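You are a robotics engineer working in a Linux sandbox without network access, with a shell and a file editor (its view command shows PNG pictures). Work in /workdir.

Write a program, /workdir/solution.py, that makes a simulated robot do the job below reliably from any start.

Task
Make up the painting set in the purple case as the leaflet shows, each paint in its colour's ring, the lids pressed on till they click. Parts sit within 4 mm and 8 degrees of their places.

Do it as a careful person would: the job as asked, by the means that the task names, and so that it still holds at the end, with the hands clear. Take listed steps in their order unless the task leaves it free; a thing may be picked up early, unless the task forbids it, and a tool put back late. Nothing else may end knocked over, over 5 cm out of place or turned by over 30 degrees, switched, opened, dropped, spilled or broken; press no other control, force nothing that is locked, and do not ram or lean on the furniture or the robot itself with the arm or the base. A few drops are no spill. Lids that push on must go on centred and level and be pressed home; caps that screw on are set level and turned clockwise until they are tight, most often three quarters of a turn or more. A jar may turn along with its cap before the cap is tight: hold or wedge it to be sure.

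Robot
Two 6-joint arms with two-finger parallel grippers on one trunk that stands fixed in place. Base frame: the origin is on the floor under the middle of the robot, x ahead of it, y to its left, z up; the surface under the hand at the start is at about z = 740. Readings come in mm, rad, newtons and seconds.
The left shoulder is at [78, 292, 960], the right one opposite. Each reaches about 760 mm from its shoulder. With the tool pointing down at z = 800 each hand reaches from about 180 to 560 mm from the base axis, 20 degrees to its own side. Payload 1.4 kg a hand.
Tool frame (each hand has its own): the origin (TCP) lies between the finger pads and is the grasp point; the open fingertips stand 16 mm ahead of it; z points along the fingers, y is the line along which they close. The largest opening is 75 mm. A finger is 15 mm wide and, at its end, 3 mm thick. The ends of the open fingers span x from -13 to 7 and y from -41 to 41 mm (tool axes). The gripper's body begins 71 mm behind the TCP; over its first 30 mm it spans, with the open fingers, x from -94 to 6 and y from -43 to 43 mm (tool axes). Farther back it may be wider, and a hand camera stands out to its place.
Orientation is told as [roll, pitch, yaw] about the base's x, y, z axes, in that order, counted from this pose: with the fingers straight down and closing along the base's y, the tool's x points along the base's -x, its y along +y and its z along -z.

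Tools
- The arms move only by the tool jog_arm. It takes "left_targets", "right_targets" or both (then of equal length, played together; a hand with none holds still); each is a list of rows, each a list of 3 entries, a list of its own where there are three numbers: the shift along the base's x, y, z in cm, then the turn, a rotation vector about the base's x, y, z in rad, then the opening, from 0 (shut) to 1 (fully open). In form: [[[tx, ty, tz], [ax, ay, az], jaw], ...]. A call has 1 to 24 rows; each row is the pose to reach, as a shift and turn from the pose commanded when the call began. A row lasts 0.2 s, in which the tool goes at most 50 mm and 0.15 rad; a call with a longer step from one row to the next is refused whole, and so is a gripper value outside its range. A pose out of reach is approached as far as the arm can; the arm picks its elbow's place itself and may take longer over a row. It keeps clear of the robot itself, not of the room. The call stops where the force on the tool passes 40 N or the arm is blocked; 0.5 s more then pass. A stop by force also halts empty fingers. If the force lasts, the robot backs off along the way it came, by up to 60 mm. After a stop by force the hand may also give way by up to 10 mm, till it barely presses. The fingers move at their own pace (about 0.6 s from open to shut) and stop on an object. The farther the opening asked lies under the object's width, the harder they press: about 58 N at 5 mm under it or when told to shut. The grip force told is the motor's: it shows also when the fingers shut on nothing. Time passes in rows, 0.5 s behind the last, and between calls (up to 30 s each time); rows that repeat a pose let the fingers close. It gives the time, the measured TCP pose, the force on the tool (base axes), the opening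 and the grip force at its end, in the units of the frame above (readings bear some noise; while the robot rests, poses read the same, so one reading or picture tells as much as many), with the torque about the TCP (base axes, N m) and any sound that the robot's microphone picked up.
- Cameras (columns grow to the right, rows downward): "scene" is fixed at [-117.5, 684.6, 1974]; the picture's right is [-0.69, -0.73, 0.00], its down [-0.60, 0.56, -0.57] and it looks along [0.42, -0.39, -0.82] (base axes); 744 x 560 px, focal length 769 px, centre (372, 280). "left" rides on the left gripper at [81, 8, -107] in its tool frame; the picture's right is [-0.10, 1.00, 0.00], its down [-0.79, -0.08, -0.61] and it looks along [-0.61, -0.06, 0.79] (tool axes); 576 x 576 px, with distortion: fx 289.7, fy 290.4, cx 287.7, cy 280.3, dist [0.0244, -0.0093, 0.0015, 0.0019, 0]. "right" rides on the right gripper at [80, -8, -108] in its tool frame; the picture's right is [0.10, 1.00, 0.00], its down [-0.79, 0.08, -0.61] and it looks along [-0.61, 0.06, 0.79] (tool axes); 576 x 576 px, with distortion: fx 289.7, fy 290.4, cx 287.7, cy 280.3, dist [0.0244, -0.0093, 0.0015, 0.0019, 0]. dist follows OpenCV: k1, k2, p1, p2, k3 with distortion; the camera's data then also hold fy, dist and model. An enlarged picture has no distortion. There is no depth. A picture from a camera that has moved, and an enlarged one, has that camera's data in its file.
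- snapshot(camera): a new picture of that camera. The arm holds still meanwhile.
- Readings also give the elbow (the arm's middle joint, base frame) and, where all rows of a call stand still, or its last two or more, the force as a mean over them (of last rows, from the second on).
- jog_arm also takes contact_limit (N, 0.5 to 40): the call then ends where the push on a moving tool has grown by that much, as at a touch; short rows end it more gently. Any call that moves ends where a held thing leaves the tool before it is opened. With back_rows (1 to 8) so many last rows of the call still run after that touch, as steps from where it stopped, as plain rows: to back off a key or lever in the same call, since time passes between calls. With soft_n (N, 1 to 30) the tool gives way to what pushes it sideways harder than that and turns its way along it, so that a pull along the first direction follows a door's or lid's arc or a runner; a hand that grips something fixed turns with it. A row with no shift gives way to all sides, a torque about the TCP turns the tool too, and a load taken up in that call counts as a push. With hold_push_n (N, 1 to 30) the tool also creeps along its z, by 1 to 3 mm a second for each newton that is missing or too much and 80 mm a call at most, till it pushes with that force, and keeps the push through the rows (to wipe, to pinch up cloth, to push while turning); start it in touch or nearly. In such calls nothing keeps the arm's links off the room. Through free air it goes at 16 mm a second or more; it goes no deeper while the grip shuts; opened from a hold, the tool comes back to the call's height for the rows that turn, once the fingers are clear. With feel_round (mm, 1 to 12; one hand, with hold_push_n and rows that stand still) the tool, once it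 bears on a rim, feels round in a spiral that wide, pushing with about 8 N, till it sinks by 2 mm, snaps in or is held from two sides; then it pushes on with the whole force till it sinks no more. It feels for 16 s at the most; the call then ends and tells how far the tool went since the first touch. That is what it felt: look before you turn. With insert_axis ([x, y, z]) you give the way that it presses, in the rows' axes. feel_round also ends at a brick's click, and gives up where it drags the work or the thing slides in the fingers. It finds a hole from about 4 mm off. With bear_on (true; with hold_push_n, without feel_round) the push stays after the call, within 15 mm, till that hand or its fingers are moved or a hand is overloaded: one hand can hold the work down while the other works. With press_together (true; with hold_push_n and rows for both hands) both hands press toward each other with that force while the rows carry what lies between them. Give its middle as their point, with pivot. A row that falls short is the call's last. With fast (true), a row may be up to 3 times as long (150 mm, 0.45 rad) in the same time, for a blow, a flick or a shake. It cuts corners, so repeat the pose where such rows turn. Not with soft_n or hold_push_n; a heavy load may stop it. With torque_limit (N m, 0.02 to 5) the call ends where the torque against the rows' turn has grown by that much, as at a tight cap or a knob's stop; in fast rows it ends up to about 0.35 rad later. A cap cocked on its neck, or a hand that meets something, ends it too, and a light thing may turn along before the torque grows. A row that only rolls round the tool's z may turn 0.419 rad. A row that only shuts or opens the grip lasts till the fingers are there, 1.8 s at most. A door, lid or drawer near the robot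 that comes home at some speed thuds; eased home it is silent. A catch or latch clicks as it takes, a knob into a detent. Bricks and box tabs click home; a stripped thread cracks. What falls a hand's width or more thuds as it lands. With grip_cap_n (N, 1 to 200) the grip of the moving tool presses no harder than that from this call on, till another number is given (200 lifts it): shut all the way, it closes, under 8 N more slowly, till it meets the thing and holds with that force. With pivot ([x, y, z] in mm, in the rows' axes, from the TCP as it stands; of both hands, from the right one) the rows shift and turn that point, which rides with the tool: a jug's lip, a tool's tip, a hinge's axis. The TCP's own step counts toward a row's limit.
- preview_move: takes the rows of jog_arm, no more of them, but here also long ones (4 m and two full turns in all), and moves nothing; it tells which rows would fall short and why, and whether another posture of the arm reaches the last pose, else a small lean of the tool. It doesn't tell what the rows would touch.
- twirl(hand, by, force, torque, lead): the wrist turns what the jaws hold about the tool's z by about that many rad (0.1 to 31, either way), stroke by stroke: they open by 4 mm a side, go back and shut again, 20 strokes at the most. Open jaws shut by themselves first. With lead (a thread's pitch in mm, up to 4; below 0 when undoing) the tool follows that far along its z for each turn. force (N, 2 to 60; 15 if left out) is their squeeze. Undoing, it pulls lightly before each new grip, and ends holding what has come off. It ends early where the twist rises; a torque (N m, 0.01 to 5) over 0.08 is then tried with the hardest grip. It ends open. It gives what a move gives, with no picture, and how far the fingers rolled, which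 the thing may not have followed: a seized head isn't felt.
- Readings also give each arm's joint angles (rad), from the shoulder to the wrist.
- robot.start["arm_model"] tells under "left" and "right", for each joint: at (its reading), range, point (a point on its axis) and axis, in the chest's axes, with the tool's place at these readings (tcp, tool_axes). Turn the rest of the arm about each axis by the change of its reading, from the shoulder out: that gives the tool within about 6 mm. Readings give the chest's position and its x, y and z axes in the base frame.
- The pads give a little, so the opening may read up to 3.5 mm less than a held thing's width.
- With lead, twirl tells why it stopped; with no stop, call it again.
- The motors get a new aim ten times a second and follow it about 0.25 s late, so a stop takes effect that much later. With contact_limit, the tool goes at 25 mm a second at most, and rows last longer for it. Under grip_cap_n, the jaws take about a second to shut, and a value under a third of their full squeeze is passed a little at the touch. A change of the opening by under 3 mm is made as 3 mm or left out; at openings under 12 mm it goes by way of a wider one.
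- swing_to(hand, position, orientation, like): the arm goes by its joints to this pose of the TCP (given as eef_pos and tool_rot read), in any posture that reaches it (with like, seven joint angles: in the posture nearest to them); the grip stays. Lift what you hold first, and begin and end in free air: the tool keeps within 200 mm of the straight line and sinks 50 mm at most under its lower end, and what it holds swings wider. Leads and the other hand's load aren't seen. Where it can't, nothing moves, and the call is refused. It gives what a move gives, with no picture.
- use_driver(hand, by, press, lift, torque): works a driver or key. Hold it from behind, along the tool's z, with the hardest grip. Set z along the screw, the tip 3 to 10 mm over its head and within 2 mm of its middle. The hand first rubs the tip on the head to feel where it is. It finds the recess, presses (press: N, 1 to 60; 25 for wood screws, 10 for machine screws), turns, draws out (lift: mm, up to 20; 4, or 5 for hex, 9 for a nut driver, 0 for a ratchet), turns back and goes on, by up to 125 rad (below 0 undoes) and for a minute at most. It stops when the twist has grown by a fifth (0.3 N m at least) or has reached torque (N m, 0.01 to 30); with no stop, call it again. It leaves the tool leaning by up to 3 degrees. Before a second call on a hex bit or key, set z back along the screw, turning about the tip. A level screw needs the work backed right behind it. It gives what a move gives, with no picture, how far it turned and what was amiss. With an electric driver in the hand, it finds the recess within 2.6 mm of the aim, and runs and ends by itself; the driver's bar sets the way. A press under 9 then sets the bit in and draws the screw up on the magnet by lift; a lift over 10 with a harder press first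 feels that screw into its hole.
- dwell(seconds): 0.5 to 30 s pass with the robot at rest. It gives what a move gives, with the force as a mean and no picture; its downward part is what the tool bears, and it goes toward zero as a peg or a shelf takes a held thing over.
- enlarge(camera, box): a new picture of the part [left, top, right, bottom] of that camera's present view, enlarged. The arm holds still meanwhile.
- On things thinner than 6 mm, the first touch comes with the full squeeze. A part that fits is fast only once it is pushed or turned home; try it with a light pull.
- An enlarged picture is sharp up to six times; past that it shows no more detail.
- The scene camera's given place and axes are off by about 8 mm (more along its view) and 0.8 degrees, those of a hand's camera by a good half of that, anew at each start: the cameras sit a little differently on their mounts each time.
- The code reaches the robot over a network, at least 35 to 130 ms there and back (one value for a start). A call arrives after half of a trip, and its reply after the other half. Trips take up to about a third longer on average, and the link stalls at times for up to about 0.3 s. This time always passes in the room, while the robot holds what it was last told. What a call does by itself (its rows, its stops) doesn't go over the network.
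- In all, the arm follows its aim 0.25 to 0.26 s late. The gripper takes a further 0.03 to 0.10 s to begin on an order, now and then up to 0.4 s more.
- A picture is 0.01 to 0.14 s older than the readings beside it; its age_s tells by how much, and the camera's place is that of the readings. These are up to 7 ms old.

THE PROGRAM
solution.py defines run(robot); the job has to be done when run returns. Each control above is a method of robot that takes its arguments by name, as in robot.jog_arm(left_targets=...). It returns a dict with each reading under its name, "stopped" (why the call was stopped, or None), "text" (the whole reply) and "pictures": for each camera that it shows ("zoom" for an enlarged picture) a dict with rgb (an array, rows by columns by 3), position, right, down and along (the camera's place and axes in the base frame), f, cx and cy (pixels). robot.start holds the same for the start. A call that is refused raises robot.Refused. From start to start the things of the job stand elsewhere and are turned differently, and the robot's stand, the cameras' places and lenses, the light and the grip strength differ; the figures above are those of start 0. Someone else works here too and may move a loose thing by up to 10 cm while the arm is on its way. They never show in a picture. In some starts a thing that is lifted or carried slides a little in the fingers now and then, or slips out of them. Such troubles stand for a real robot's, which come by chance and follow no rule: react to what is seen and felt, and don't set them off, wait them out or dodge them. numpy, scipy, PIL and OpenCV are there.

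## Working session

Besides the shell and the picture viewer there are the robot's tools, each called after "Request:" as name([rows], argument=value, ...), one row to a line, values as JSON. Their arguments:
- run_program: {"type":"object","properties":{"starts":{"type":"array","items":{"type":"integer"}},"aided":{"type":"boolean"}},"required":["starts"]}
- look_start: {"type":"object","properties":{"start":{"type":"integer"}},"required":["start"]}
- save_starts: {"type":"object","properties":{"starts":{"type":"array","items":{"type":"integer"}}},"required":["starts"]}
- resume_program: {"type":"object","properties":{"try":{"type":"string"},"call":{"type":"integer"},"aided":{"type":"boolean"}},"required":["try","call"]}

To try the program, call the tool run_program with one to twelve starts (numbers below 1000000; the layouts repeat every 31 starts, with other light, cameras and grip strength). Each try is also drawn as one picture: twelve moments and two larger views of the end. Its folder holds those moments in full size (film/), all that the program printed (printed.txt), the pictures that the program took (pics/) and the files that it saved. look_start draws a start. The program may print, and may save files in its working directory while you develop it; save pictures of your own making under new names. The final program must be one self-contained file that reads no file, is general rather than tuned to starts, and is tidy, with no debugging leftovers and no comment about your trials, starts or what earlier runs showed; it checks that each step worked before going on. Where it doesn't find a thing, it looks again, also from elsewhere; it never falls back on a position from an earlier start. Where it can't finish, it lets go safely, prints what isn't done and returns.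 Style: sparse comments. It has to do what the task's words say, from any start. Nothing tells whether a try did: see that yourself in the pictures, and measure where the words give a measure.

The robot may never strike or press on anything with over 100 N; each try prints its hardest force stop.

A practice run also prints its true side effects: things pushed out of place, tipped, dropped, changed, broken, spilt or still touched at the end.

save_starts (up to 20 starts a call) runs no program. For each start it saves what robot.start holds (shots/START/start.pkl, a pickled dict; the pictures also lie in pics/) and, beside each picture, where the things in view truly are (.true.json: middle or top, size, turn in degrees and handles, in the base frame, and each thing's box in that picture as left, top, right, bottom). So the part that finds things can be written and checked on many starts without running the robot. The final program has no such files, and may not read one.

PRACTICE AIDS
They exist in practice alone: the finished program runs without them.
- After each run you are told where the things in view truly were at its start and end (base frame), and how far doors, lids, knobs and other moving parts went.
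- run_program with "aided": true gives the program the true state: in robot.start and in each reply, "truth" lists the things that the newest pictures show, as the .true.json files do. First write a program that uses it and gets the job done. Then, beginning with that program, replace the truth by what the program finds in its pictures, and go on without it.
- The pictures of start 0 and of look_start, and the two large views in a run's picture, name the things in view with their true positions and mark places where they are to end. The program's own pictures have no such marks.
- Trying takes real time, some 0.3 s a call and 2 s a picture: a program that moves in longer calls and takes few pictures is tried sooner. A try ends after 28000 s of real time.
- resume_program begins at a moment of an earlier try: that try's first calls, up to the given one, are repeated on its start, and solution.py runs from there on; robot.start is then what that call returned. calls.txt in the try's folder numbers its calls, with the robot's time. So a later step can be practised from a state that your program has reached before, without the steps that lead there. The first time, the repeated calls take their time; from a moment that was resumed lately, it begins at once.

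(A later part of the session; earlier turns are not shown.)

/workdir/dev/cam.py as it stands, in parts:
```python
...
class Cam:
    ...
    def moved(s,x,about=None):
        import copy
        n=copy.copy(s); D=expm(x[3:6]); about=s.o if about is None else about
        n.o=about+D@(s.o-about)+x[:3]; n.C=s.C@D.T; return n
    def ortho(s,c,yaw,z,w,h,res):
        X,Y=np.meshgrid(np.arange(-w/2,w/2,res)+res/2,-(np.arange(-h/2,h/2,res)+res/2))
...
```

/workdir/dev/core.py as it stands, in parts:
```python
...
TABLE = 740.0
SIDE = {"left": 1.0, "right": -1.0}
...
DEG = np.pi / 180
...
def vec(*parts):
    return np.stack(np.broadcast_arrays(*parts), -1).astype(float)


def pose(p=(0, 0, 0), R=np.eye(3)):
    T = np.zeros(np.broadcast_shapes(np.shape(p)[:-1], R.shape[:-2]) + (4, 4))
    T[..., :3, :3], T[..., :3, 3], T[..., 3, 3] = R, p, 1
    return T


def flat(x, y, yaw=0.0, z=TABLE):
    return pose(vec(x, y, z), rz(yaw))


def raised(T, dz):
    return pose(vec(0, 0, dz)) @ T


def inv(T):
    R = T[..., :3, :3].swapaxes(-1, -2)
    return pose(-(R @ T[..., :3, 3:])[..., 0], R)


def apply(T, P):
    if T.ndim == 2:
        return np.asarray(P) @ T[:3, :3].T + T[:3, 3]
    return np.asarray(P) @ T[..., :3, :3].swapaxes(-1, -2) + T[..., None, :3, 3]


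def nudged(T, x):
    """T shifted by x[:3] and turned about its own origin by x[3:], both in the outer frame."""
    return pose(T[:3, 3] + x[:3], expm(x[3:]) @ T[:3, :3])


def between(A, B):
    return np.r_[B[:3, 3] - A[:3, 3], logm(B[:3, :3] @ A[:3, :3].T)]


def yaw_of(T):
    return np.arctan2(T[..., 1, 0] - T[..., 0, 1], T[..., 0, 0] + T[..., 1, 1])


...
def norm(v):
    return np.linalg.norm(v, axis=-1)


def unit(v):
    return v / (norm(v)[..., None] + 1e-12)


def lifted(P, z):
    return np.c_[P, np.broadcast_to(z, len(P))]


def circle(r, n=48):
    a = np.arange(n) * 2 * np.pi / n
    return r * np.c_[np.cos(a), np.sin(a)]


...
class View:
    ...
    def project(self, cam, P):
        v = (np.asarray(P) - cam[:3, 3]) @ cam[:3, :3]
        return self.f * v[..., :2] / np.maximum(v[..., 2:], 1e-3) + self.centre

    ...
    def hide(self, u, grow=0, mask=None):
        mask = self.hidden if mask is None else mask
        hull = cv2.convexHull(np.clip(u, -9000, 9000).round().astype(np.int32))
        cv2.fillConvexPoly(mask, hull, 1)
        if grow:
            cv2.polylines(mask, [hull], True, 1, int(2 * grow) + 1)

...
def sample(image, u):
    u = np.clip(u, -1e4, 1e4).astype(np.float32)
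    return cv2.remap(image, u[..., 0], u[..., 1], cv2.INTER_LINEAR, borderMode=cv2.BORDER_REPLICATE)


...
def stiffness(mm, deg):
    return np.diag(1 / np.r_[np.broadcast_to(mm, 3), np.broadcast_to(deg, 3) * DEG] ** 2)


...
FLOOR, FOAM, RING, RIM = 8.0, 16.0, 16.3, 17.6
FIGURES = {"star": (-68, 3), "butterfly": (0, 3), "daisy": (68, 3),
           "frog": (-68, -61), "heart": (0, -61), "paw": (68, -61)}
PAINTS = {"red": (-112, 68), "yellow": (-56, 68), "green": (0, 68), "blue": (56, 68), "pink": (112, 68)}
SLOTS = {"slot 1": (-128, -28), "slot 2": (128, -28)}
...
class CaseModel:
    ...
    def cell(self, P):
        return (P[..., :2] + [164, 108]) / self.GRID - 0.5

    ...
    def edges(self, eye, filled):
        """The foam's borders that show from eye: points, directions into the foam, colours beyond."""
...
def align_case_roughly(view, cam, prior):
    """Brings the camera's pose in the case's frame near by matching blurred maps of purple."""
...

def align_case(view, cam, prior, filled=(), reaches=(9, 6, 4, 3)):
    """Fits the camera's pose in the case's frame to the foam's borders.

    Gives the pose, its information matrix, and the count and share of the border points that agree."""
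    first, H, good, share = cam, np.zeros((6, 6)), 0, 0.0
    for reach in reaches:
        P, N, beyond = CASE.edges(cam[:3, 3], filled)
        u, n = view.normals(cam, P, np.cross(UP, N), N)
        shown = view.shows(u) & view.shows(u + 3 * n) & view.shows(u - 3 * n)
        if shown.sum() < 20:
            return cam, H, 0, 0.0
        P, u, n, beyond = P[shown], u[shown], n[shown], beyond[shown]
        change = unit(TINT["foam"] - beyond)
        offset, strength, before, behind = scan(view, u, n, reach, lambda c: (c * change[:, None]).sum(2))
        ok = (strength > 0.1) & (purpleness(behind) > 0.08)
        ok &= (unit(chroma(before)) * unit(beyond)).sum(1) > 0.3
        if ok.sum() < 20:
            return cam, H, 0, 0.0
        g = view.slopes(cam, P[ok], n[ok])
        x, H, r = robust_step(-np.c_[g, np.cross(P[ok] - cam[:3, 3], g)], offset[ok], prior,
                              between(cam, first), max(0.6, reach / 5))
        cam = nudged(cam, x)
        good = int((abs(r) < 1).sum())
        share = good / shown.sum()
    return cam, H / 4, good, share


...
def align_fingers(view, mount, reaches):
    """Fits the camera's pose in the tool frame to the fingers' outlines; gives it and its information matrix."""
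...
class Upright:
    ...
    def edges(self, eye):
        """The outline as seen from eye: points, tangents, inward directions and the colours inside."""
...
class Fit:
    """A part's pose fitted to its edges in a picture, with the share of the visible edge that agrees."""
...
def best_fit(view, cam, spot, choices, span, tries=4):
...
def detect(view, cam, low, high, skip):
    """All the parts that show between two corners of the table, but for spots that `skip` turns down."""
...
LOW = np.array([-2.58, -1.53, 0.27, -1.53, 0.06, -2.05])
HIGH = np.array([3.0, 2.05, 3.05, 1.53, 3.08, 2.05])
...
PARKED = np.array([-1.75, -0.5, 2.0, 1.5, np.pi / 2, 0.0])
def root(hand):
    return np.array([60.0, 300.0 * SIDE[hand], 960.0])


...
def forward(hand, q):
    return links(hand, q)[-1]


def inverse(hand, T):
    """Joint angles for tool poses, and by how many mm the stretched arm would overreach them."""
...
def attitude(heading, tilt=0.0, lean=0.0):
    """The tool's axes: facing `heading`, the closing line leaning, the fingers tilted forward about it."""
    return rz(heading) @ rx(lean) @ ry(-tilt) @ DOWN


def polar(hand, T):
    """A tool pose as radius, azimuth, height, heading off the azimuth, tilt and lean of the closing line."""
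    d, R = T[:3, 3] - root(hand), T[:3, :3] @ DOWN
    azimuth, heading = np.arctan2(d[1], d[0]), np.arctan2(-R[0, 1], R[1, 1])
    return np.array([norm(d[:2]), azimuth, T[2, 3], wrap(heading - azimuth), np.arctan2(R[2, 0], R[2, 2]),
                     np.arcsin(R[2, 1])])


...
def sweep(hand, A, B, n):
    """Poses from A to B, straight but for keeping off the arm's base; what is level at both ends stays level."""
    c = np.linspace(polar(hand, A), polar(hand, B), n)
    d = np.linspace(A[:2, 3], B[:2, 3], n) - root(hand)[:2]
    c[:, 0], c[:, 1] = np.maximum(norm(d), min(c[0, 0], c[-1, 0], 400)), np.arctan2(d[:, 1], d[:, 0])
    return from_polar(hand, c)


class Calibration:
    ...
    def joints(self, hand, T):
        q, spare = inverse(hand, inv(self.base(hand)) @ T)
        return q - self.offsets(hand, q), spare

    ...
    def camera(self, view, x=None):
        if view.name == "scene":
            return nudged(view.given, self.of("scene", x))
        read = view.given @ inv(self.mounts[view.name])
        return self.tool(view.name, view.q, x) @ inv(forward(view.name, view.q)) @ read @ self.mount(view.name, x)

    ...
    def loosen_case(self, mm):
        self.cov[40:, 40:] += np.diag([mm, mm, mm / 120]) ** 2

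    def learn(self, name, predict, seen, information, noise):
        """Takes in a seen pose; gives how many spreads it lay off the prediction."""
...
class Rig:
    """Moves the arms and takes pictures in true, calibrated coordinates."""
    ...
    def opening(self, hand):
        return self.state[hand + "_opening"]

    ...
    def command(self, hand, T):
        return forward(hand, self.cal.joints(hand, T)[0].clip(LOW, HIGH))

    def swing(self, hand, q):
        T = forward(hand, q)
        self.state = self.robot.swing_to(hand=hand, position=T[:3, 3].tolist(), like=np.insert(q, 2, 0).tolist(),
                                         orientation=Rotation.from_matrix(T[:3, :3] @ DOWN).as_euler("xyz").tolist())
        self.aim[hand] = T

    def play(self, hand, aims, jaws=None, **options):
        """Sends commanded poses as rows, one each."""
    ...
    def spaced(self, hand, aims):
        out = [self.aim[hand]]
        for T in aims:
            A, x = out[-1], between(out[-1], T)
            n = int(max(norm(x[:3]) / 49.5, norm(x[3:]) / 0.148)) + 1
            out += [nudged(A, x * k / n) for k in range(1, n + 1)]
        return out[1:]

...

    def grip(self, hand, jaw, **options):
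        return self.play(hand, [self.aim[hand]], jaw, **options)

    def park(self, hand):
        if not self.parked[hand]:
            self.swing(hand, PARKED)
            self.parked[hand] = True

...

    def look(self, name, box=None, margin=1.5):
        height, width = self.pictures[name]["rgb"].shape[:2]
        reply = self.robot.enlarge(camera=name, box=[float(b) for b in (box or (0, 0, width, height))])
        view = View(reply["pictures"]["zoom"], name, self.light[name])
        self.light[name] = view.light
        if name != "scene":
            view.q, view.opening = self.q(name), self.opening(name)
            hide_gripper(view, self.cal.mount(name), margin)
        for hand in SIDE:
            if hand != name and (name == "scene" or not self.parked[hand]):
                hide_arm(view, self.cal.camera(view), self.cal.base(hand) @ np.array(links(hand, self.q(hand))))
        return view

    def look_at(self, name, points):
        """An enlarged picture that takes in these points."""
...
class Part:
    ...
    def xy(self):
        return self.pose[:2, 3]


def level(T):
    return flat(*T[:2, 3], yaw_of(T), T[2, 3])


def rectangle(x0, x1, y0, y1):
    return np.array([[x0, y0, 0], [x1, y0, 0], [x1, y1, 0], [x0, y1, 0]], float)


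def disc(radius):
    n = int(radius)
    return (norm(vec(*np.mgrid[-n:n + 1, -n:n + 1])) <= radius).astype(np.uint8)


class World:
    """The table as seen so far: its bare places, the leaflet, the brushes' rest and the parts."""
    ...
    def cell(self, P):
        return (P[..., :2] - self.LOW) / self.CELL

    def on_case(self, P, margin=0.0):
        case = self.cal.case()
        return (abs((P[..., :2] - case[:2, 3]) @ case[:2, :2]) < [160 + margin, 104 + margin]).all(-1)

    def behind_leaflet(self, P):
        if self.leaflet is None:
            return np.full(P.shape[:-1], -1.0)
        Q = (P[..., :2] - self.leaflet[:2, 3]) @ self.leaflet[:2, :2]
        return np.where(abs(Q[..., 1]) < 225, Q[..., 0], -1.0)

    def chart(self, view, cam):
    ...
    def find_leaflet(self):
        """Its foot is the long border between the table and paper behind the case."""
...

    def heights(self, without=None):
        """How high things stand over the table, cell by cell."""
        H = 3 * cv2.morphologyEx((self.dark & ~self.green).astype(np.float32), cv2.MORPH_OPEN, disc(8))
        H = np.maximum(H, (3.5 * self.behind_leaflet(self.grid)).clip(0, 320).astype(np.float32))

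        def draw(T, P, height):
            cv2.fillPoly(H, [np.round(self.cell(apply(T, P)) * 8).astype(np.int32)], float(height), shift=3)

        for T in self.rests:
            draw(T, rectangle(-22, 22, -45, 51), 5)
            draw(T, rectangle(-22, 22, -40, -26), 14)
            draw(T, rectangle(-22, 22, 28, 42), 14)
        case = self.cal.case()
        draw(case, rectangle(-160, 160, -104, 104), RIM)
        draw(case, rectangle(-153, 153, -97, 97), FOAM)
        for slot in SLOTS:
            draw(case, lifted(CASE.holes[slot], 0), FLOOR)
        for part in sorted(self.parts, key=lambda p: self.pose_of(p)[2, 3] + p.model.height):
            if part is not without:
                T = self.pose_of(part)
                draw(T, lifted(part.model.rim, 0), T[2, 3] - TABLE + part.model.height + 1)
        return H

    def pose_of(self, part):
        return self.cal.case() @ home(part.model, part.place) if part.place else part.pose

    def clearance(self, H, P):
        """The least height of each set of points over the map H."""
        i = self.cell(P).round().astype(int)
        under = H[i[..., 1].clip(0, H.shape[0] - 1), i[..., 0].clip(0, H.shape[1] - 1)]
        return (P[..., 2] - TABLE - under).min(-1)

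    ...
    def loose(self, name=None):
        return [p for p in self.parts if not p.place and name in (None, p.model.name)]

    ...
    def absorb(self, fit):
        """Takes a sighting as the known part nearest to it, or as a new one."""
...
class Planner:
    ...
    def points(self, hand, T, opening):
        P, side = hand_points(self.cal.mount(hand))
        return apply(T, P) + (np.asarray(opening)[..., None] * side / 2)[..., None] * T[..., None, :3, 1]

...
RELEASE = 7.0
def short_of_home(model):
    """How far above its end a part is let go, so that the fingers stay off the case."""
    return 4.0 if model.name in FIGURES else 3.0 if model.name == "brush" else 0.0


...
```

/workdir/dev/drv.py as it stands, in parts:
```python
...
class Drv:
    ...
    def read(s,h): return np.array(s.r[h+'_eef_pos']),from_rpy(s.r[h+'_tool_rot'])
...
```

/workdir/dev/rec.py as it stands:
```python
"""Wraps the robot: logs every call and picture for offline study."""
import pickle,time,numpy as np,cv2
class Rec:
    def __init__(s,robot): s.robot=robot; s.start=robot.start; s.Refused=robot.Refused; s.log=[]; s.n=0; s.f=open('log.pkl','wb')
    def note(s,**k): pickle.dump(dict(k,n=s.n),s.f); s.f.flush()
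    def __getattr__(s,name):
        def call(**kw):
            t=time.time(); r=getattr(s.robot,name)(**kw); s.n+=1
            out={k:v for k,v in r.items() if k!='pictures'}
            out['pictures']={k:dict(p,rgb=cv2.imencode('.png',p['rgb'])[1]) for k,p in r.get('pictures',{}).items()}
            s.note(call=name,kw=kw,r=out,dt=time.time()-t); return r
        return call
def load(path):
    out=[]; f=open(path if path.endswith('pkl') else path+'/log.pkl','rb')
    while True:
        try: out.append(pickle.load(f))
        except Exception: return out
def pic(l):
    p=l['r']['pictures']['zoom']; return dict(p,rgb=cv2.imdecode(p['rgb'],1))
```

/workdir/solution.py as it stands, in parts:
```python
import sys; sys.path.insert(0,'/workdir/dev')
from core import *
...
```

```bash
cd /workdir && python3 - <<'EOF'
import re
s=open('src/50_rig.py').read()
s=s.replace('''    def grip(self, hand, jaw, **options):''','''    def settle(self, hand, T, within=0.6, tries=3):
        """Works off what the tool still lacks of a pose close by; gives the remainder."""
        want = self.cal.joints(hand, T)[0]
        for _ in range(tries):
            off = between(self.tool(hand), T)
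            if norm(off[:3]) < within and norm(off[3:]) < 1.5 * DEG:
                break
            q, sent = self.q(hand), inverse(hand, self.aim[hand])[0]
            way = np.tanh((want - q) / 0.001)
            pull = (self.LAG - (sent - q) * np.sign(way)).clip(0, 2 * self.LAG) * way
            self.play(hand, self.spaced(hand, [forward(hand, (sent + want - q + 0.8 * pull).clip(LOW, HIGH))]))
            note("settle", off[:3], between(self.tool(hand), T)[:3])  # dev
        return between(self.tool(hand), T)

    def shift(self, hand, *steps, **options):
        """Rows of shifts in mm from the present command."""
        aims = [pose(step) @ self.aim[hand] for step in steps]
        return self.play(hand, aims, **options)

    def grip(self, hand, jaw, **options):''')
open('src/50_rig.py','w').write(s)

s=open('src/60_sight.py').read()
open('src/60_sight.py','w').write('''

class Setback(Exception):
    """A step did not turn out as planned."""


def body_points(model):
    return np.r_[lifted(model.rim[::2], 0), lifted(model.rim[::2], model.height)]


def in_frame(T, mm, deg):
    """A prior whose spreads are given along the axes of T."""
    M = np.kron(np.eye(2), T[:3, :3])
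    return M @ stiffness(mm, deg) @ M.T


class Sight:
    """Keeps the calibration and the world up to date from pictures."""

    def __init__(self, rig, world):
        self.rig, self.cal, self.world = rig, rig.cal, world

    def mask(self, view, cam, bodies):
        """Hides (model, pose) pairs in a copy of the view."""
        view = copy.copy(view)
        view.hidden = view.hidden.copy()
        for model, T in bodies:
            P = apply(T, body_points(model))
            depth = (P - cam[:3, 3]) @ cam[:3, 2]
            if depth.min() > 10:
                view.hide(view.project(cam, P), 1.0 * view.f / depth.mean())
        return view

    def bodies(self, without=None):
        return [(p.model, self.world.pose_of(p)) for p in self.world.parts if p is not without]

    def case_corners(self, margin=25):
        return apply(self.cal.case(), [[x * (160 + margin), y * (104 + margin), FOAM] for x in (-1, 1) for y in (-1, 1)])

    def case(self, view, bodies=(), rough=False):
        """The case's pose as it shows in this view, or None."""
        filled = [p.place for p in self.world.parts if p.place]
        cam = self.cal.camera(view)
        view = self.mask(view, cam, bodies)
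        eye = inv(self.cal.case()) @ cam
        if rough:
            eye = align_case_roughly(view, eye, stiffness(20, 4))
        eye, information, good, share = align_case(view, eye, stiffness(10, 3), filled)
        if good < 60 or share < 0.4:
            note("no case", view.name, good, share)  # dev
            return None
        noise = stiffness(0.05, 0.01) if view.name == "scene" else stiffness(0.5, 0.15)
        surprise = self.cal.learn(view.name, lambda x: inv(self.cal.case(x)) @ self.cal.camera(view, x), eye,
                                  information, noise)
        cam = self.cal.camera(view)
        eye = align_case(view, inv(self.cal.case()) @ cam, stiffness(1.0, 0.25), filled, (4, 3), eye)[0]
        note("case", view.name, good, share, surprise)  # dev
        return cam @ inv(eye)

    def fingers(self, view):
        mount, information = align_fingers(view, self.cal.mount(view.name), (12, 8, 4, 3))
        if information is None:
            return False
        self.cal.learn(view.name, lambda x: self.cal.mount(view.name, x), mount, information, stiffness(0.4, 0.15))
        return True

    def scan(self, view, low, high, without=None):
        """Takes in the parts that show on the table between two corners."""
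        world, cam = self.world, self.cal.camera(view)

        def skip(P):
            return world.on_case(P, 6) or world.behind_leaflet(P) > 0

        found = []
        for fit in detect(view, cam, low, high, skip):
            if not skip(fit.pose[:3, 3]):
                found.append(world.absorb(fit))
        note("scan", view.name, [p and (p.model.name, p.xy.round().tolist()) for p in found])  # dev
        return [part for part in found if part]

    def lying(self, view, part, span=22):
        """The part's pose where it is thought to lie, or None."""
        model, cam = part.model, self.cal.camera(view)
        choices = [(model, yaw_of(part.pose) + a * DEG) for a in ((0, -9, 9) if model.symmetry else (0,))]
        fit = best_fit(view, cam, part.pose[:3, 3], choices, span)
        if fit is None or fit.model is not model:
            return None
        T = flat(*fit.pose[:2, 3], yaw_of(fit.pose), self.world.ground(model, fit.pose[:2, 3]))
        fit = Fit(view, cam, model, T, stiffness([15, 15, 1.0], [0.5, 0.5, 15]), (1.5, 1, 1), fit.pose)
        note("lying", model.name, between(part.pose, fit.pose)[:3], fit.pose[2, 3], fit.share, fit.shown)  # dev
        show(view, cam, fit)  # dev
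        return fit.pose if fit.share > 0.5 else None

    def in_hand(self, view, model, held):
        """The part's pose in the tool's frame, looked for about `held`, or None."""
        cam = self.cal.camera(view)
        tool = cam @ inv(self.cal.mount(view.name))
        guess = tool @ held
        best = Fit(view, cam, model, guess, in_frame(tool, [2, 1, 2], [1, 2.5, 2]), (2.5, 1.5, 1, 1))
        if best.share < 0.65:
            wide = in_frame(tool, [10, 1.5, 10], [3, 15, 8])
            for x, z, pitch in itertools.product((0, -5, 5), (0, -5, 5, 10), (0, -12, 12)):
                start = nudged(guess, np.r_[tool[:3, :3] @ [x, 0, z], tool[:3, 1] * pitch * DEG])
                fit = Fit(view, cam, model, guess, wide, (4, 2.5, 1.5, 1), start)
                best = fit if fit.share > best.share + 0.08 else best
        note("in hand", between(guess, best.pose)[:3], between(guess, best.pose)[3:] / DEG, best.share, best.shown)  # dev
        show(view, cam, best)  # dev
        return inv(tool) @ best.pose if best.share > 0.45 else None
''')

s=open('src/30_case.py').read()
s=s.replace("filled=(), reaches=(9, 6, 4, 3)):","filled=(), reaches=(9, 6, 4, 3), start=None):")
s=s.replace("""    first, H, good, share = cam, np.zeros((6, 6)), 0, 0.0
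""","""    first, H, good, share = cam, np.zeros((6, 6)), 0, 0.0
    cam = cam if start is None else start
""")
open('src/30_case.py','w').write(s)

s=open('src/10_base.py').read()
s="import copy\nimport itertools\n\n"+s
open('src/10_base.py','w').write(s)

s=open('src/55_world.py').read()
s=s.replace('''    def heights(self, without=None):
        """How high things stand over the table, cell by cell."""
        H = 3 * cv2.morphologyEx((self.dark & ~self.green).astype(np.float32), cv2.MORPH_OPEN, disc(8))
        H = np.maximum(H, (3.5''','''    def mat(self):
        dark = cv2.morphologyEx((self.dark & ~self.green).astype(np.float32), cv2.MORPH_OPEN, disc(5))
        return 3 * cv2.morphologyEx(dark, cv2.MORPH_CLOSE, disc(20))

    def ground(self, model, xy):
        """The height of the foot of a part that lies here."""
        if model.name == "brush" and any(norm(T[:2, 3] - xy) < 12 for T in self.rests):
            return TABLE + model.rest
        return TABLE + float(sample(self.mat(), self.cell(xy)[None, None])[0, 0])

    def heights(self, without=None):
        """How high things stand over the table, cell by cell."""
        H = np.maximum(self.mat(), (3.5''')
open('src/55_world.py','w').write(s)
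EOF
cat > src/70_job.py <<'EOF'


class Job:
    READY = 930.0

    def __init__(self, robot):
        self.rig = Rig(robot)
        self.cal = self.rig.cal
        self.world = World(self.cal)
        self.sight = Sight(self.rig, self.world)
        self.planner = Planner(self.world)
        self.hand, self.held = None, None

    def use(self, hand):
        """Brings this arm out over the table, or none, and the other out of its way."""
        rig = self.rig
        if hand == self.hand:
            return
        if self.hand:
            self.travel(self.ready_pose(self.hand), jaw=75)
            rig.swing(self.hand, PARKED)
        if hand:
            rig.swing(hand, self.cal.joints(hand, self.ready_pose(hand))[0])
        self.hand, rig.parked = hand, {h: h != hand for h in SIDE}

    def ready_pose(self, hand):
        return pose((320, 300 * SIDE[hand], self.READY), attitude(0, 10 * DEG))

    def travel(self, T, part=None, jaw=None, step=45.0):
        """Up, across and down to a tool pose, no higher than needed."""
        hand, here = self.hand, self.rig.tool(self.hand)
        P = self.planner.points(hand, np.eye(4), max(self.rig.opening(hand), jaw or 0))
        if part:
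            P = np.r_[P, apply(self.held, body_points(part.model))]
        H = cv2.dilate(self.world.heights(part), disc(6))
        for z in np.arange(min(here[2, 3], T[2, 3]), TABLE + 200, 8.0).tolist() + [TABLE + 200]:
            A, B = [raised(S, max(z - S[2, 3], 0)) for S in (here, T)]
            if self.world.clearance(H, apply(sweep(hand, A, B, 40), P)).min() > 14:
                break
        stations = [A] * int(A[2, 3] > here[2, 3] + 1) + [B] * int(B[2, 3] > T[2, 3] + 1) + [T]
        if not self.rig.move(hand, *stations, jaw=jaw, step=step):
            raise Setback("stopped on the way: " + self.rig.state["stopped"])

    def vantage(self, hand, target, distance, heading, tilt):
        """A tool pose within reach from which the target shows clear of the fingers, or None."""
        d, mount = target - root(hand), self.cal.mount(hand)
        for f, lean, more in itertools.product((1, 0.7, 0.4), (0, 12, -12, 24), (0, 40)):
            R = attitude(np.arctan2(d[1], d[0]) + heading * f * DEG, (tilt + lean) * DEG)
            T = pose(target - R @ apply(mount, (distance + more) * unit(np.array([0, -0.42, 1]))), R)
            q, spare = self.cal.joints(hand, T)
            if spare > 2 and (q > LOW + 0.03).all() and (q < HIGH - 0.03).all() and T[2, 3] > TABLE + 110:
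                return T
        return None

    def find_case(self):
        self.use(None)
        view = self.rig.look("scene")
        T = find_case(view, self.cal.camera(view))
        if T is None:
            raise Setback("the case was not found")
        self.cal.x[40:] = T[0, 3], T[1, 3], yaw_of(T)
        self.cal.loosen_case(40)
        self.sight.case(self.rig.look_at("scene", self.sight.case_corners()), self.sight.bodies(), rough=True)

    def calibrate(self, hand):
        self.use(hand)
        fingers = 0
        for heading, tilt, distance in ((0, 20, 360), (70, 10, 300), (35, 45, 330), (-35, 45, 330), (-70, 10, 300)):
            T = self.vantage(hand, self.cal.case()[:3, 3], distance, heading, tilt)
            if T is not None:
                self.rig.move(hand, T)
                view = self.rig.look(hand)
                self.sight.case(view, rough=True)
                fingers += fingers < 2 and self.sight.fingers(view)

    def survey(self):
        """Looks over the table with the scene camera, tile by tile."""
        self.use(None)
        world, size = self.world, np.array([240.0, 440.0])
        lows = [np.array([x, y]) for x in 130 + size[0] * np.arange(3) for y in -610 + size[1] * np.arange(3)]
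        views = [self.rig.look_at("scene", rectangle(-55, size[0] + 55, -55, size[1] + 55) + [*low, TABLE]) for low in lows]
        for view in views + [self.rig.look("scene")] * (world.leaflet is None):
            world.chart(view, self.cal.camera(view))
        world.find_leaflet()
        for view, low in zip(views, lows):
            self.sight.scan(view, low - 70, low + size + 70)
        if not world.rests:
            world.rests = [p.pose for p in world.loose("brush")]

    def places(self, name):
        taken = [p.place for p in self.world.parts if p.model.name == name]
        return [p for p in {"brush": SLOTS, "lid": PAINTS}.get(name, [name]) if p not in taken]

    def step(self, names):
        for _ in range(40):
            todo = [p for name in names for p in self.world.loose(name)]
            if not todo:
                return
            part = min(todo, key=lambda p: -SIDE[self.hand] * p.xy[1] if self.hand else p.xy[1])
            try:
                self.transfer(part)
            except Setback as setback:
                print(f"{part.model.name}: {setback}")
                self.recover(part)

    def recover(self, part):
        self.rig.grip(self.hand, 75)
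        self.world.parts.remove(part)

    def transfer(self, part):
        move = self.approach(part)
        self.pick(part, move)
        if move.place:
            self.insert(part, move)
        else:
            self.set_down(part, move)

    def plan(self, part):
        move = self.planner.plan(part, self.places(part.model.name), self.hand)
        if move is None:
            raise Setback("no way to take it")
        note("PLAN", part.model.name, part.xy, move.hand, polar(move.hand, move.grasp)[4] / DEG, move.place, move.cost)  # dev
        return move

    def approach(self, part):
        """Brings the open hand over the part and sights it there; gives the move to make."""
        move = self.plan(part)
        for _ in range(4):
            self.use(move.hand)
            hover = raised(part.pose @ move.grasp, 50)
            self.travel(hover, jaw=max(move.opening, 50))
            view = self.rig.look(move.hand)
            T = self.sight.lying(view, part)
            if T is None:
                if part not in self.sight.scan(view, part.xy - 160, part.xy + 160):
                    raise Setback("it is not where it was")
            else:
                part.pose = level(T)
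            move = self.plan(part)
            off = between(hover, raised(part.pose @ move.grasp, 50))
            if T is not None and move.hand == self.hand and norm(off[:3]) < 30 and norm(off[3:]) < 25 * DEG:
                return move
        raise Setback("it does not lie still")

    def pick(self, part, move):
        rig, hand = self.rig, self.hand
        T = part.pose @ move.grasp
        rig.move(hand, raised(T, 35), jaw=move.opening)
        rig.move(hand, raised(T, 3), step=12)
        seen = self.sight.lying(self.close_up(part.model, part.pose), part, 8)
        if seen is None:
            raise Setback("it is not between the fingers")
        part.pose = level(seen)
        T = part.pose @ move.grasp
        rig.move(hand, T, step=4)
        off = rig.settle(hand, T, 1.0)
        rig.grip(hand, 0, grip_cap_n=GRIP)
        note("gripped", off[:3], rig.opening(hand), move.width, rig.state[hand + "_gripper_force"])  # dev
        if not -5 < rig.opening(hand) - move.width < 4:
            raise Setback("the fingers missed it")
        self.held = inv(rig.tool(hand)) @ part.pose
        self.held[1, 3] = inv(move.grasp)[1, 3]
        held = self.sight.in_hand(self.close_up(part.model, part.pose), part.model, self.held)
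        self.held = self.held if held is None else held
        rig.move(hand, raised(rig.tool(hand), 25), step=12)

    def close_up(self, model, T):
        return self.rig.look_at(self.hand, apply(T, body_points(model) * [1.5, 1.5, 1]))

    def insert(self, part, move):
        rig, hand, model = self.rig, self.hand, part.model
        lid = model.name == "lid"
        entry = 9.5 if lid else FOAM - FLOOR
        self.travel(raised(self.cal.case() @ move.goal, entry + 25) @ inv(self.held), part, step=30)
        held = self.sight.in_hand(self.close_up(model, rig.tool(hand) @ self.held), model, self.held)
        if held is None:
            raise Setback("it is not in the fingers")
        self.held = held
        case = self.sight.case(rig.look(hand), self.sight.bodies(part) + [(model, rig.tool(hand) @ held)])
        if case is None:
            raise Setback("the case is not where it was")
        T = case @ move.goal @ inv(held)
        rig.move(hand, raised(T, entry + 3), step=8)
        off = rig.settle(hand, raised(T, entry + 3), 0.5)
        note("over", off[:3], off[3:] / DEG)  # dev
        rig.look(hand)  # dev
        rig.move(hand, raised(T, short_of_home(model) - 2), step=3)
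        note("down", between(T, rig.tool(hand))[:3], rig.state[hand + "_force"])  # dev
        if lid:
            self.press_lid(T)
        else:
            for radius in (2.0, 3.5, 5.0):
                if rig.tool(hand)[2, 3] - T[2, 3] < short_of_home(model) + 1.5:
                    break
                self.wiggle(radius, 1.5)
                note("wiggled", between(T, rig.tool(hand))[:3], rig.state[hand + "_force"])  # dev
        self.release(move)
        part.place = move.place
        view = self.close_up(model, case @ move.goal)
        fit = Fit(view, self.cal.camera(view), model, case @ move.goal, stiffness(3, 8))
        note("placed", between(case @ move.goal, fit.pose)[:3], between(case @ move.goal, fit.pose)[3:] / DEG, fit.share)  # dev
        show(view, self.cal.camera(view), fit)  # dev

    def press_lid(self, T):
        rig, hand = self.rig, self.hand
        rig.grip(hand, 0, grip_cap_n=200)
        for k in range(4):
            rig.shift(hand, (0, 0, -5), (0, 0, -10), (0, 0, -10))
            note("pressed", between(T, rig.tool(hand))[:3], rig.state[hand + "_force"], rig.state["text"][-200:], list(rig.state))  # dev
            if "click" in rig.state["text"]:
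                break
        rig.move(hand, rig.tool(hand), step=12)

    def wiggle(self, radius, down):
        ring = lifted(circle(radius, 8), -down * np.arange(1, 9) / 8)
        self.rig.shift(self.hand, *ring, (*ring[0, :2], -down), (0, 0, -down))

    def release(self, move):
        rig, hand = self.rig, self.hand
        rig.grip(hand, move.width + RELEASE)
        self.held = None
        rig.move(hand, raised(rig.tool(hand), 40), step=15)

    def set_down(self, part, move):
        rig, hand = self.rig, self.hand
        self.travel(raised(move.goal, 25) @ inv(self.held), part, step=30)
        held = self.sight.in_hand(self.close_up(part.model, rig.tool(hand) @ self.held), part.model, self.held)
        if held is None:
            raise Setback("it is not in the fingers")
        T = move.goal @ inv(held)
        rig.move(hand, raised(T, 4), step=8)
        rig.settle(hand, raised(T, 4), 1.5)
        rig.move(hand, raised(T, -2), step=3)
        part.pose = level(rig.tool(hand) @ held)
        self.release(move)

    def run(self):
        for hand in SIDE:
            self.rig.swing(hand, PARKED)
        self.rig.parked = {hand: True for hand in SIDE}
        self.find_case()
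        for hand in SIDE:
            self.calibrate(hand)
        self.survey()
        for names in (list(FIGURES), ["brush"], list(PAINTS), ["lid"]):
            self.step(names)
        self.use(None)


GRIP = 25.0


def run(robot):
    Job(robot).run()
EOF
cat > dev/head.py <<'EOF'
import sys as _sys; _sys.path.insert(0,'/workdir/dev')
from rec import Rec as _Rec
import numpy as _np
_np.set_printoptions(suppress=True,precision=1,linewidth=190)
_R=[None]; _IMS=[]
def note(*a):
    r=_R[0]
    print(f"[{r.n if r else 0}]",*[f"{x:.2f}" if isinstance(x,(float,_np.floating)) else x for x in a],flush=True)
def show(v,cam,f,size=75,px=240):
    r=_R[0]
    c=v.project(cam,f.pose[:3,3]+[0,0,8]); s=v.f/((f.pose[:3,3]-cam[:3,3])@cam[:3,2])*size/px*(2 if f.model.name=='brush' else 1)
    g=np.arange(px)-px/2; im=sample(v.rgb,c+s*vec(*np.meshgrid(g,g)))
    eye=inv(f.pose)@cam
    for P,col in((f.points,(255,0,0)),(v.project(eye,f.model.edges(eye[:3,3])[0]),(0,0,255))):
        for u in P: cv2.circle(im,tuple(((((u-c)/s+px/2)*16).clip(-9999,99999)).round().astype(int)),12,col,-1,cv2.LINE_AA,4)
    cv2.putText(im,f'{r.n if r else 0} {f.model.name} {f.share:.2f} {f.shown:.2f}',(3,12),0,.45,(255,255,0))
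    if r: cv2.imwrite(f'fit_{r.n:04d}.jpg',im[...,::-1]); r.note(tag='fit',name=f.model.name,pose=f.pose,cam=cam,share=f.share,case=r.job.cal.case(),x=r.job.cal.x,held=r.job.held)
    else: _IMS.append(im)
EOF
cat > dev/tail.py <<'EOF'
def run(robot):
    robot=_R[0]=_Rec(robot); robot.job=Job(robot)
    try: robot.job.run()
    finally: note('clock',robot.job.rig.state['clock'])
EOF
cat > dev/build.py <<'EOF'
"""core.py: for offline use; solution.py: the dev build, or the final one with `final`."""
import glob,sys,re
text=''.join(open(f).read() for f in sorted(glob.glob('/workdir/src/*.py')))
head,tail=[open(f'/workdir/dev/{n}.py').read() for n in ('head','tail')]
open('/workdir/dev/core.py','w').write(head+text)
if 'final' in sys.argv:
    open('/workdir/solution.py','w').write(''.join(l for l in text.splitlines(True) if not l.rstrip().endswith('# dev')))
else:
    extra=open(sys.argv[1]).read() if len(sys.argv)>1 else ''
    open('/workdir/solution.py','w').write(head+text+'\n'+extra+'\n'+tail)
EOF
python3 - <<'EOF'
s=open('/workdir/src/50_rig.py').read()
a=s.index('    def park(self, hand):'); b=s.index('    def look(self, name')
s=s[:a]+s[b:]
open('/workdir/src/50_rig.py','w').write(s)
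EOF
python3 dev/build.py && python3 -c "
import sys; sys.path.insert(0,'dev'); import core"
```

```text
(no output)
```

Request:
run_program(starts=[6,21], aided=true)

```text
start 6: the program ran to its end; ended at 494 s after 390 calls; force stops 1, the hardest at 40 N; side effects: none; picture: runs/012_start6/film.png
truly, at the start (base frame, mm): painting set case middle [419.0, 75.0, 749.0], turned -90.0 degrees; chunky plaster star middle [629.0, 511.0, 749.0], turned -34.0 degrees; chunky plaster butterfly middle [607.0, 71.0, 749.0], turned 142.0 degrees; chunky plaster daisy middle [295.0, 531.0, 749.0], turned -39.0 degrees; chunky plaster frog middle [581.0, 198.0, 749.0], turned 118.0 degrees; chunky plaster heart middle [251.0, 171.0, 749.0], turned 8.0 degrees; chunky plaster paw middle [551.0, 441.0, 751.0], turned 137.0 degrees; red paint pot middle [502.0, -152.0, 755.0], turned -141.0 degrees; yellow paint pot middle [378.0, -234.0, 755.0], turned -24.0 degrees; green paint pot middle [627.0, -52.0, 755.0], turned -46.0 degrees; blue paint pot middle [264.0, 47.0, 755.0], turned -75.0 degrees; pink paint pot middle [252.0, -224.0, 755.0], turned -60.0 degrees; chunky paint brush middle [272.0, 400.0, 757.0], turned -174.0 degrees; chunky paint brush middle [316.0, 405.0, 757.0], turned -174.0 degrees; paint pot lid middle [249.0, -68.0, 746.0], turned 59.0 degrees; paint pot lid middle [660.0, -230.0, 746.0], turned -151.0 degrees
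truly, at the end (base frame, mm): painting set case middle [427.0, 81.0, 749.0], turned -88.0 degrees; chunky plaster star middle [622.0, 507.0, 749.0], turned -37.0 degrees; chunky plaster butterfly middle [607.0, 71.0, 749.0], turned 142.0 degrees; chunky plaster daisy middle [432.0, 14.0, 757.0], turned -148.0 degrees; chunky plaster frog middle [581.0, 198.0, 749.0], turned 118.0 degrees; chunky plaster heart middle [251.0, 171.0, 749.0], turned 8.0 degrees; chunky plaster paw middle [370.0, 12.0, 757.0], turned -88.0 degrees; red paint pot middle [502.0, -152.0, 755.0], turned -141.0 degrees; yellow paint pot middle [493.0, 140.0, 763.0], turned -53.0 degrees; green paint pot middle [495.0, 84.0, 763.0], turned -102.0 degrees; blue paint pot middle [496.0, 28.0, 763.0], turned -47.0 degrees; pink paint pot middle [499.0, -28.0, 763.0], turned -77.0 degrees; chunky paint brush middle [404.0, -47.0, 753.0], turned -88.0 degrees; chunky paint brush middle [394.0, 209.0, 753.0], turned -88.0 degrees; paint pot lid middle [498.0, 196.0, 762.0], turned -29.0 degrees; paint pot lid middle [494.0, 84.0, 776.0], turned -161.0 degrees
ot', 'left_force', 'left_ft_torque', 'left_opening', 'left_gripper_force', 'left_joint angles', 'left_elbow', 'right_eef_pos', 'right_tool_rot', 'right_force', 'right_ft_torque', 'right_opening', 'right_gripper_force', 'right_joint angles', 'right_elbow', "right joints allow a turn about the tool's z of", 'chest position', 'chest axes', 'stops so far', 'truth', 'pictures']
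[382] pressed [ 0.9 -0.8  7.4] [-2.4, -0.6, 9.5] low a turn about the tool's z of: [1.396, -2.793]
chest position: [-0.1, -0.0, 960.1]
chest axes: [[1.0, 0.0, 0.0002], [0.0, 1.0, 0.0001], [-0.0002, -0.0001, 1.0]]
stops so far: 1, the hardest at 40 N ['stopped', 'text', 'clock', 'left_eef_pos', 'left_tool_rot', 'left_force', 'left_ft_torque', 'left_opening', 'left_gripper_force', 'left_joint angles', 'left_elbow', 'right_eef_pos', 'right_tool_rot', 'right_force', 'right_ft_torque', 'right_opening', 'right_gripper_force', 'right_joint angles', 'right_elbow', "right joints allow a turn about the tool's z of", 'chest position', 'chest axes', 'stops so far', 'truth', 'pictures']
[383] pressed [ 2.8 -0.7  3.7] [-5.6, -4.4, 11.6] low a turn about the tool's z of: [1.396, -2.793]
chest position: [-0.2, -0.0, 960.1]
chest axes: [[1.0, 0.0, 0.0003], [0.0, 1.0, 0.0001], [-0.0003, -0.0001, 1.0]]
stops so far: 1, the hardest at 40 N ['stopped', 'text', 'clock', 'left_eef_pos', 'left_tool_rot', 'left_force', 'left_ft_torque', 'left_opening', 'left_gripper_force', 'left_joint angles', 'left_elbow', 'right_eef_pos', 'right_tool_rot', 'right_force', 'right_ft_torque', 'right_opening', 'right_gripper_force', 'right_joint angles', 'right_elbow', "right joints allow a turn about the tool's z of", 'chest position', 'chest axes', 'stops so far', 'truth', 'pictures']
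[384] pressed [15.1  6.4  2.1] [-5.1, -5.7, 9.9] low a turn about the tool's z of: [1.396, -2.793]
chest position: [-0.1, -0.0, 960.1]
chest axes: [[1.0, 0.0, 0.0002], [0.0, 1.0, 0.0001], [-0.0002, -0.0001, 1.0]]
stops so far: 1, the hardest at 40 N ['stopped', 'text', 'clock', 'left_eef_pos', 'left_tool_rot', 'left_force', 'left_ft_torque', 'left_opening', 'left_gripper_force', 'left_joint angles', 'left_elbow', 'right_eef_pos', 'right_tool_rot', 'right_force', 'right_ft_torque', 'right_opening', 'right_gripper_force', 'right_joint angles', 'right_elbow', "right joints allow a turn about the tool's z of", 'chest position', 'chest axes', 'stops so far', 'truth', 'pictures']
[388] placed [ 2.4  2.9 -0. ] [  5.7 -15.8   0.6] 0.31
[390] clock 493.60

start 21: the program ran to its end; ended at 474 s after 387 calls; force stops 0; side effects: none; picture: runs/012_start21/film.png
truly, at the start (base frame, mm): painting set case middle [434.0, -19.0, 749.0], turned -177.0 degrees; chunky plaster star middle [571.0, 231.0, 749.0], turned 16.0 degrees; chunky plaster butterfly middle [190.0, -71.0, 749.0], turned 55.0 degrees; chunky plaster daisy middle [444.0, 310.0, 752.0], turned 95.0 degrees; chunky plaster frog middle [409.0, 431.0, 749.0], turned -10.0 degrees; chunky plaster heart middle [217.0, 99.0, 749.0], turned 165.0 degrees; chunky plaster paw middle [423.0, 170.0, 752.0], turned -33.0 degrees; red paint pot middle [391.0, -207.0, 755.0], turned -129.0 degrees; yellow paint pot middle [590.0, -313.0, 755.0], turned 106.0 degrees; green paint pot middle [272.0, -244.0, 755.0], turned -168.0 degrees; blue paint pot middle [404.0, -320.0, 755.0], turned 19.0 degrees; pink paint pot middle [558.0, -406.0, 755.0], turned -152.0 degrees; chunky paint brush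 middle [212.0, 283.0, 757.0], turned -165.0 degrees; chunky paint brush middle [255.0, 295.0, 757.0], turned -165.0 degrees; paint pot lid middle [399.0, -380.0, 746.0], turned 66.0 degrees; paint pot lid middle [204.0, -163.0, 746.0], turned -36.0 degrees
truly, at the end (base frame, mm): painting set case middle [435.0, -19.0, 749.0], turned -177.0 degrees; chunky plaster star middle [506.0, -23.0, 765.0], turned 39.0 degrees; chunky plaster butterfly middle [190.0, -71.0, 749.0], turned 55.0 degrees; chunky plaster daisy middle [367.0, -26.0, 757.0], turned -56.0 degrees; chunky plaster frog middle [500.0, 43.0, 757.0], turned -177.0 degrees; chunky plaster heart middle [217.0, 99.0, 749.0], turned 165.0 degrees; chunky plaster paw middle [363.0, 38.0, 757.0], turned -176.0 degrees; red paint pot middle [551.0, -82.0, 763.0], turned -86.0 degrees; yellow paint pot middle [504.0, -298.0, 755.0], turned 100.0 degrees; green paint pot middle [439.0, -86.0, 763.0], turned 177.0 degrees; blue paint pot middle [383.0, -89.0, 763.0], turned -49.0 degrees; pink paint pot middle [504.0, -387.0, 755.0], turned -158.0 degrees; chunky paint brush middle [562.0, 15.0, 753.0], turned 3.0 degrees; chunky paint brush middle [306.0, 1.0, 753.0], turned -177.0 degrees; paint pot lid middle [495.0, -83.0, 762.0], turned -11.0 degrees; paint pot lid middle [204.0, -163.0, 746.0], turned -36.0 degrees
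ft_torque', 'left_opening', 'left_gripper_force', 'left_joint angles', 'left_elbow', 'right_eef_pos', 'right_tool_rot', 'right_force', 'right_ft_torque', 'right_opening', 'right_gripper_force', 'right_joint angles', 'right_elbow', "right joints allow a turn about the tool's z of", 'chest position', 'chest axes', 'truth', 'pictures']
[376] pressed [1.  1.2 6.1] [0.0, -2.1, 15.7] lbow: [217.1, -224.9, 1174.2]
right joints allow a turn about the tool's z of: [0.349, -3.84]
chest position: [-0.0, -0.1, 960.0]
chest axes: [[1.0, 0.0, 0.0002], [0.0, 1.0, 0.0], [-0.0002, 0.0, 1.0]] ['stopped', 'text', 'clock', 'left_eef_pos', 'left_tool_rot', 'left_force', 'left_ft_torque', 'left_opening', 'left_gripper_force', 'left_joint angles', 'left_elbow', 'right_eef_pos', 'right_tool_rot', 'right_force', 'right_ft_torque', 'right_opening', 'right_gripper_force', 'right_joint angles', 'right_elbow', "right joints allow a turn about the tool's z of", 'chest position', 'chest axes', 'truth', 'pictures']
[377] pressed [0.9 1.2 5.3] [-2.1, -3.8, 20.9] lbow: [217.8, -225.1, 1173.9]
right joints allow a turn about the tool's z of: [0.349, -3.84]
chest position: [-0.0, -0.1, 960.0]
chest axes: [[1.0, 0.0, 0.0003], [0.0, 1.0, 0.0], [-0.0003, 0.0, 1.0]] ['stopped', 'text', 'clock', 'left_eef_pos', 'left_tool_rot', 'left_force', 'left_ft_torque', 'left_opening', 'left_gripper_force', 'left_joint angles', 'left_elbow', 'right_eef_pos', 'right_tool_rot', 'right_force', 'right_ft_torque', 'right_opening', 'right_gripper_force', 'right_joint angles', 'right_elbow', "right joints allow a turn about the tool's z of", 'chest position', 'chest axes', 'truth', 'pictures']
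[378] pressed [1.  1.6 4.9] [-3.4, -5.3, 25.5] lbow: [217.8, -225.1, 1173.9]
right joints allow a turn about the tool's z of: [0.349, -3.84]
chest position: [-0.1, -0.1, 960.0]
chest axes: [[1.0, 0.0, 0.0004], [0.0, 1.0, 0.0], [-0.0004, 0.0, 1.0]] ['stopped', 'text', 'clock', 'left_eef_pos', 'left_tool_rot', 'left_force', 'left_ft_torque', 'left_opening', 'left_gripper_force', 'left_joint angles', 'left_elbow', 'right_eef_pos', 'right_tool_rot', 'right_force', 'right_ft_torque', 'right_opening', 'right_gripper_force', 'right_joint angles', 'right_elbow', "right joints allow a turn about the tool's z of", 'chest position', 'chest axes', 'truth', 'pictures']
[382] placed [1.1 0.2 3.2] [-12.   17.9   1.7] 0.93
[382] PLAN lid [ 197.8 -164.6] right 27.00 red 4.85
[384] scan right []
lid: it is not where it was
[387] clock 474.00
```

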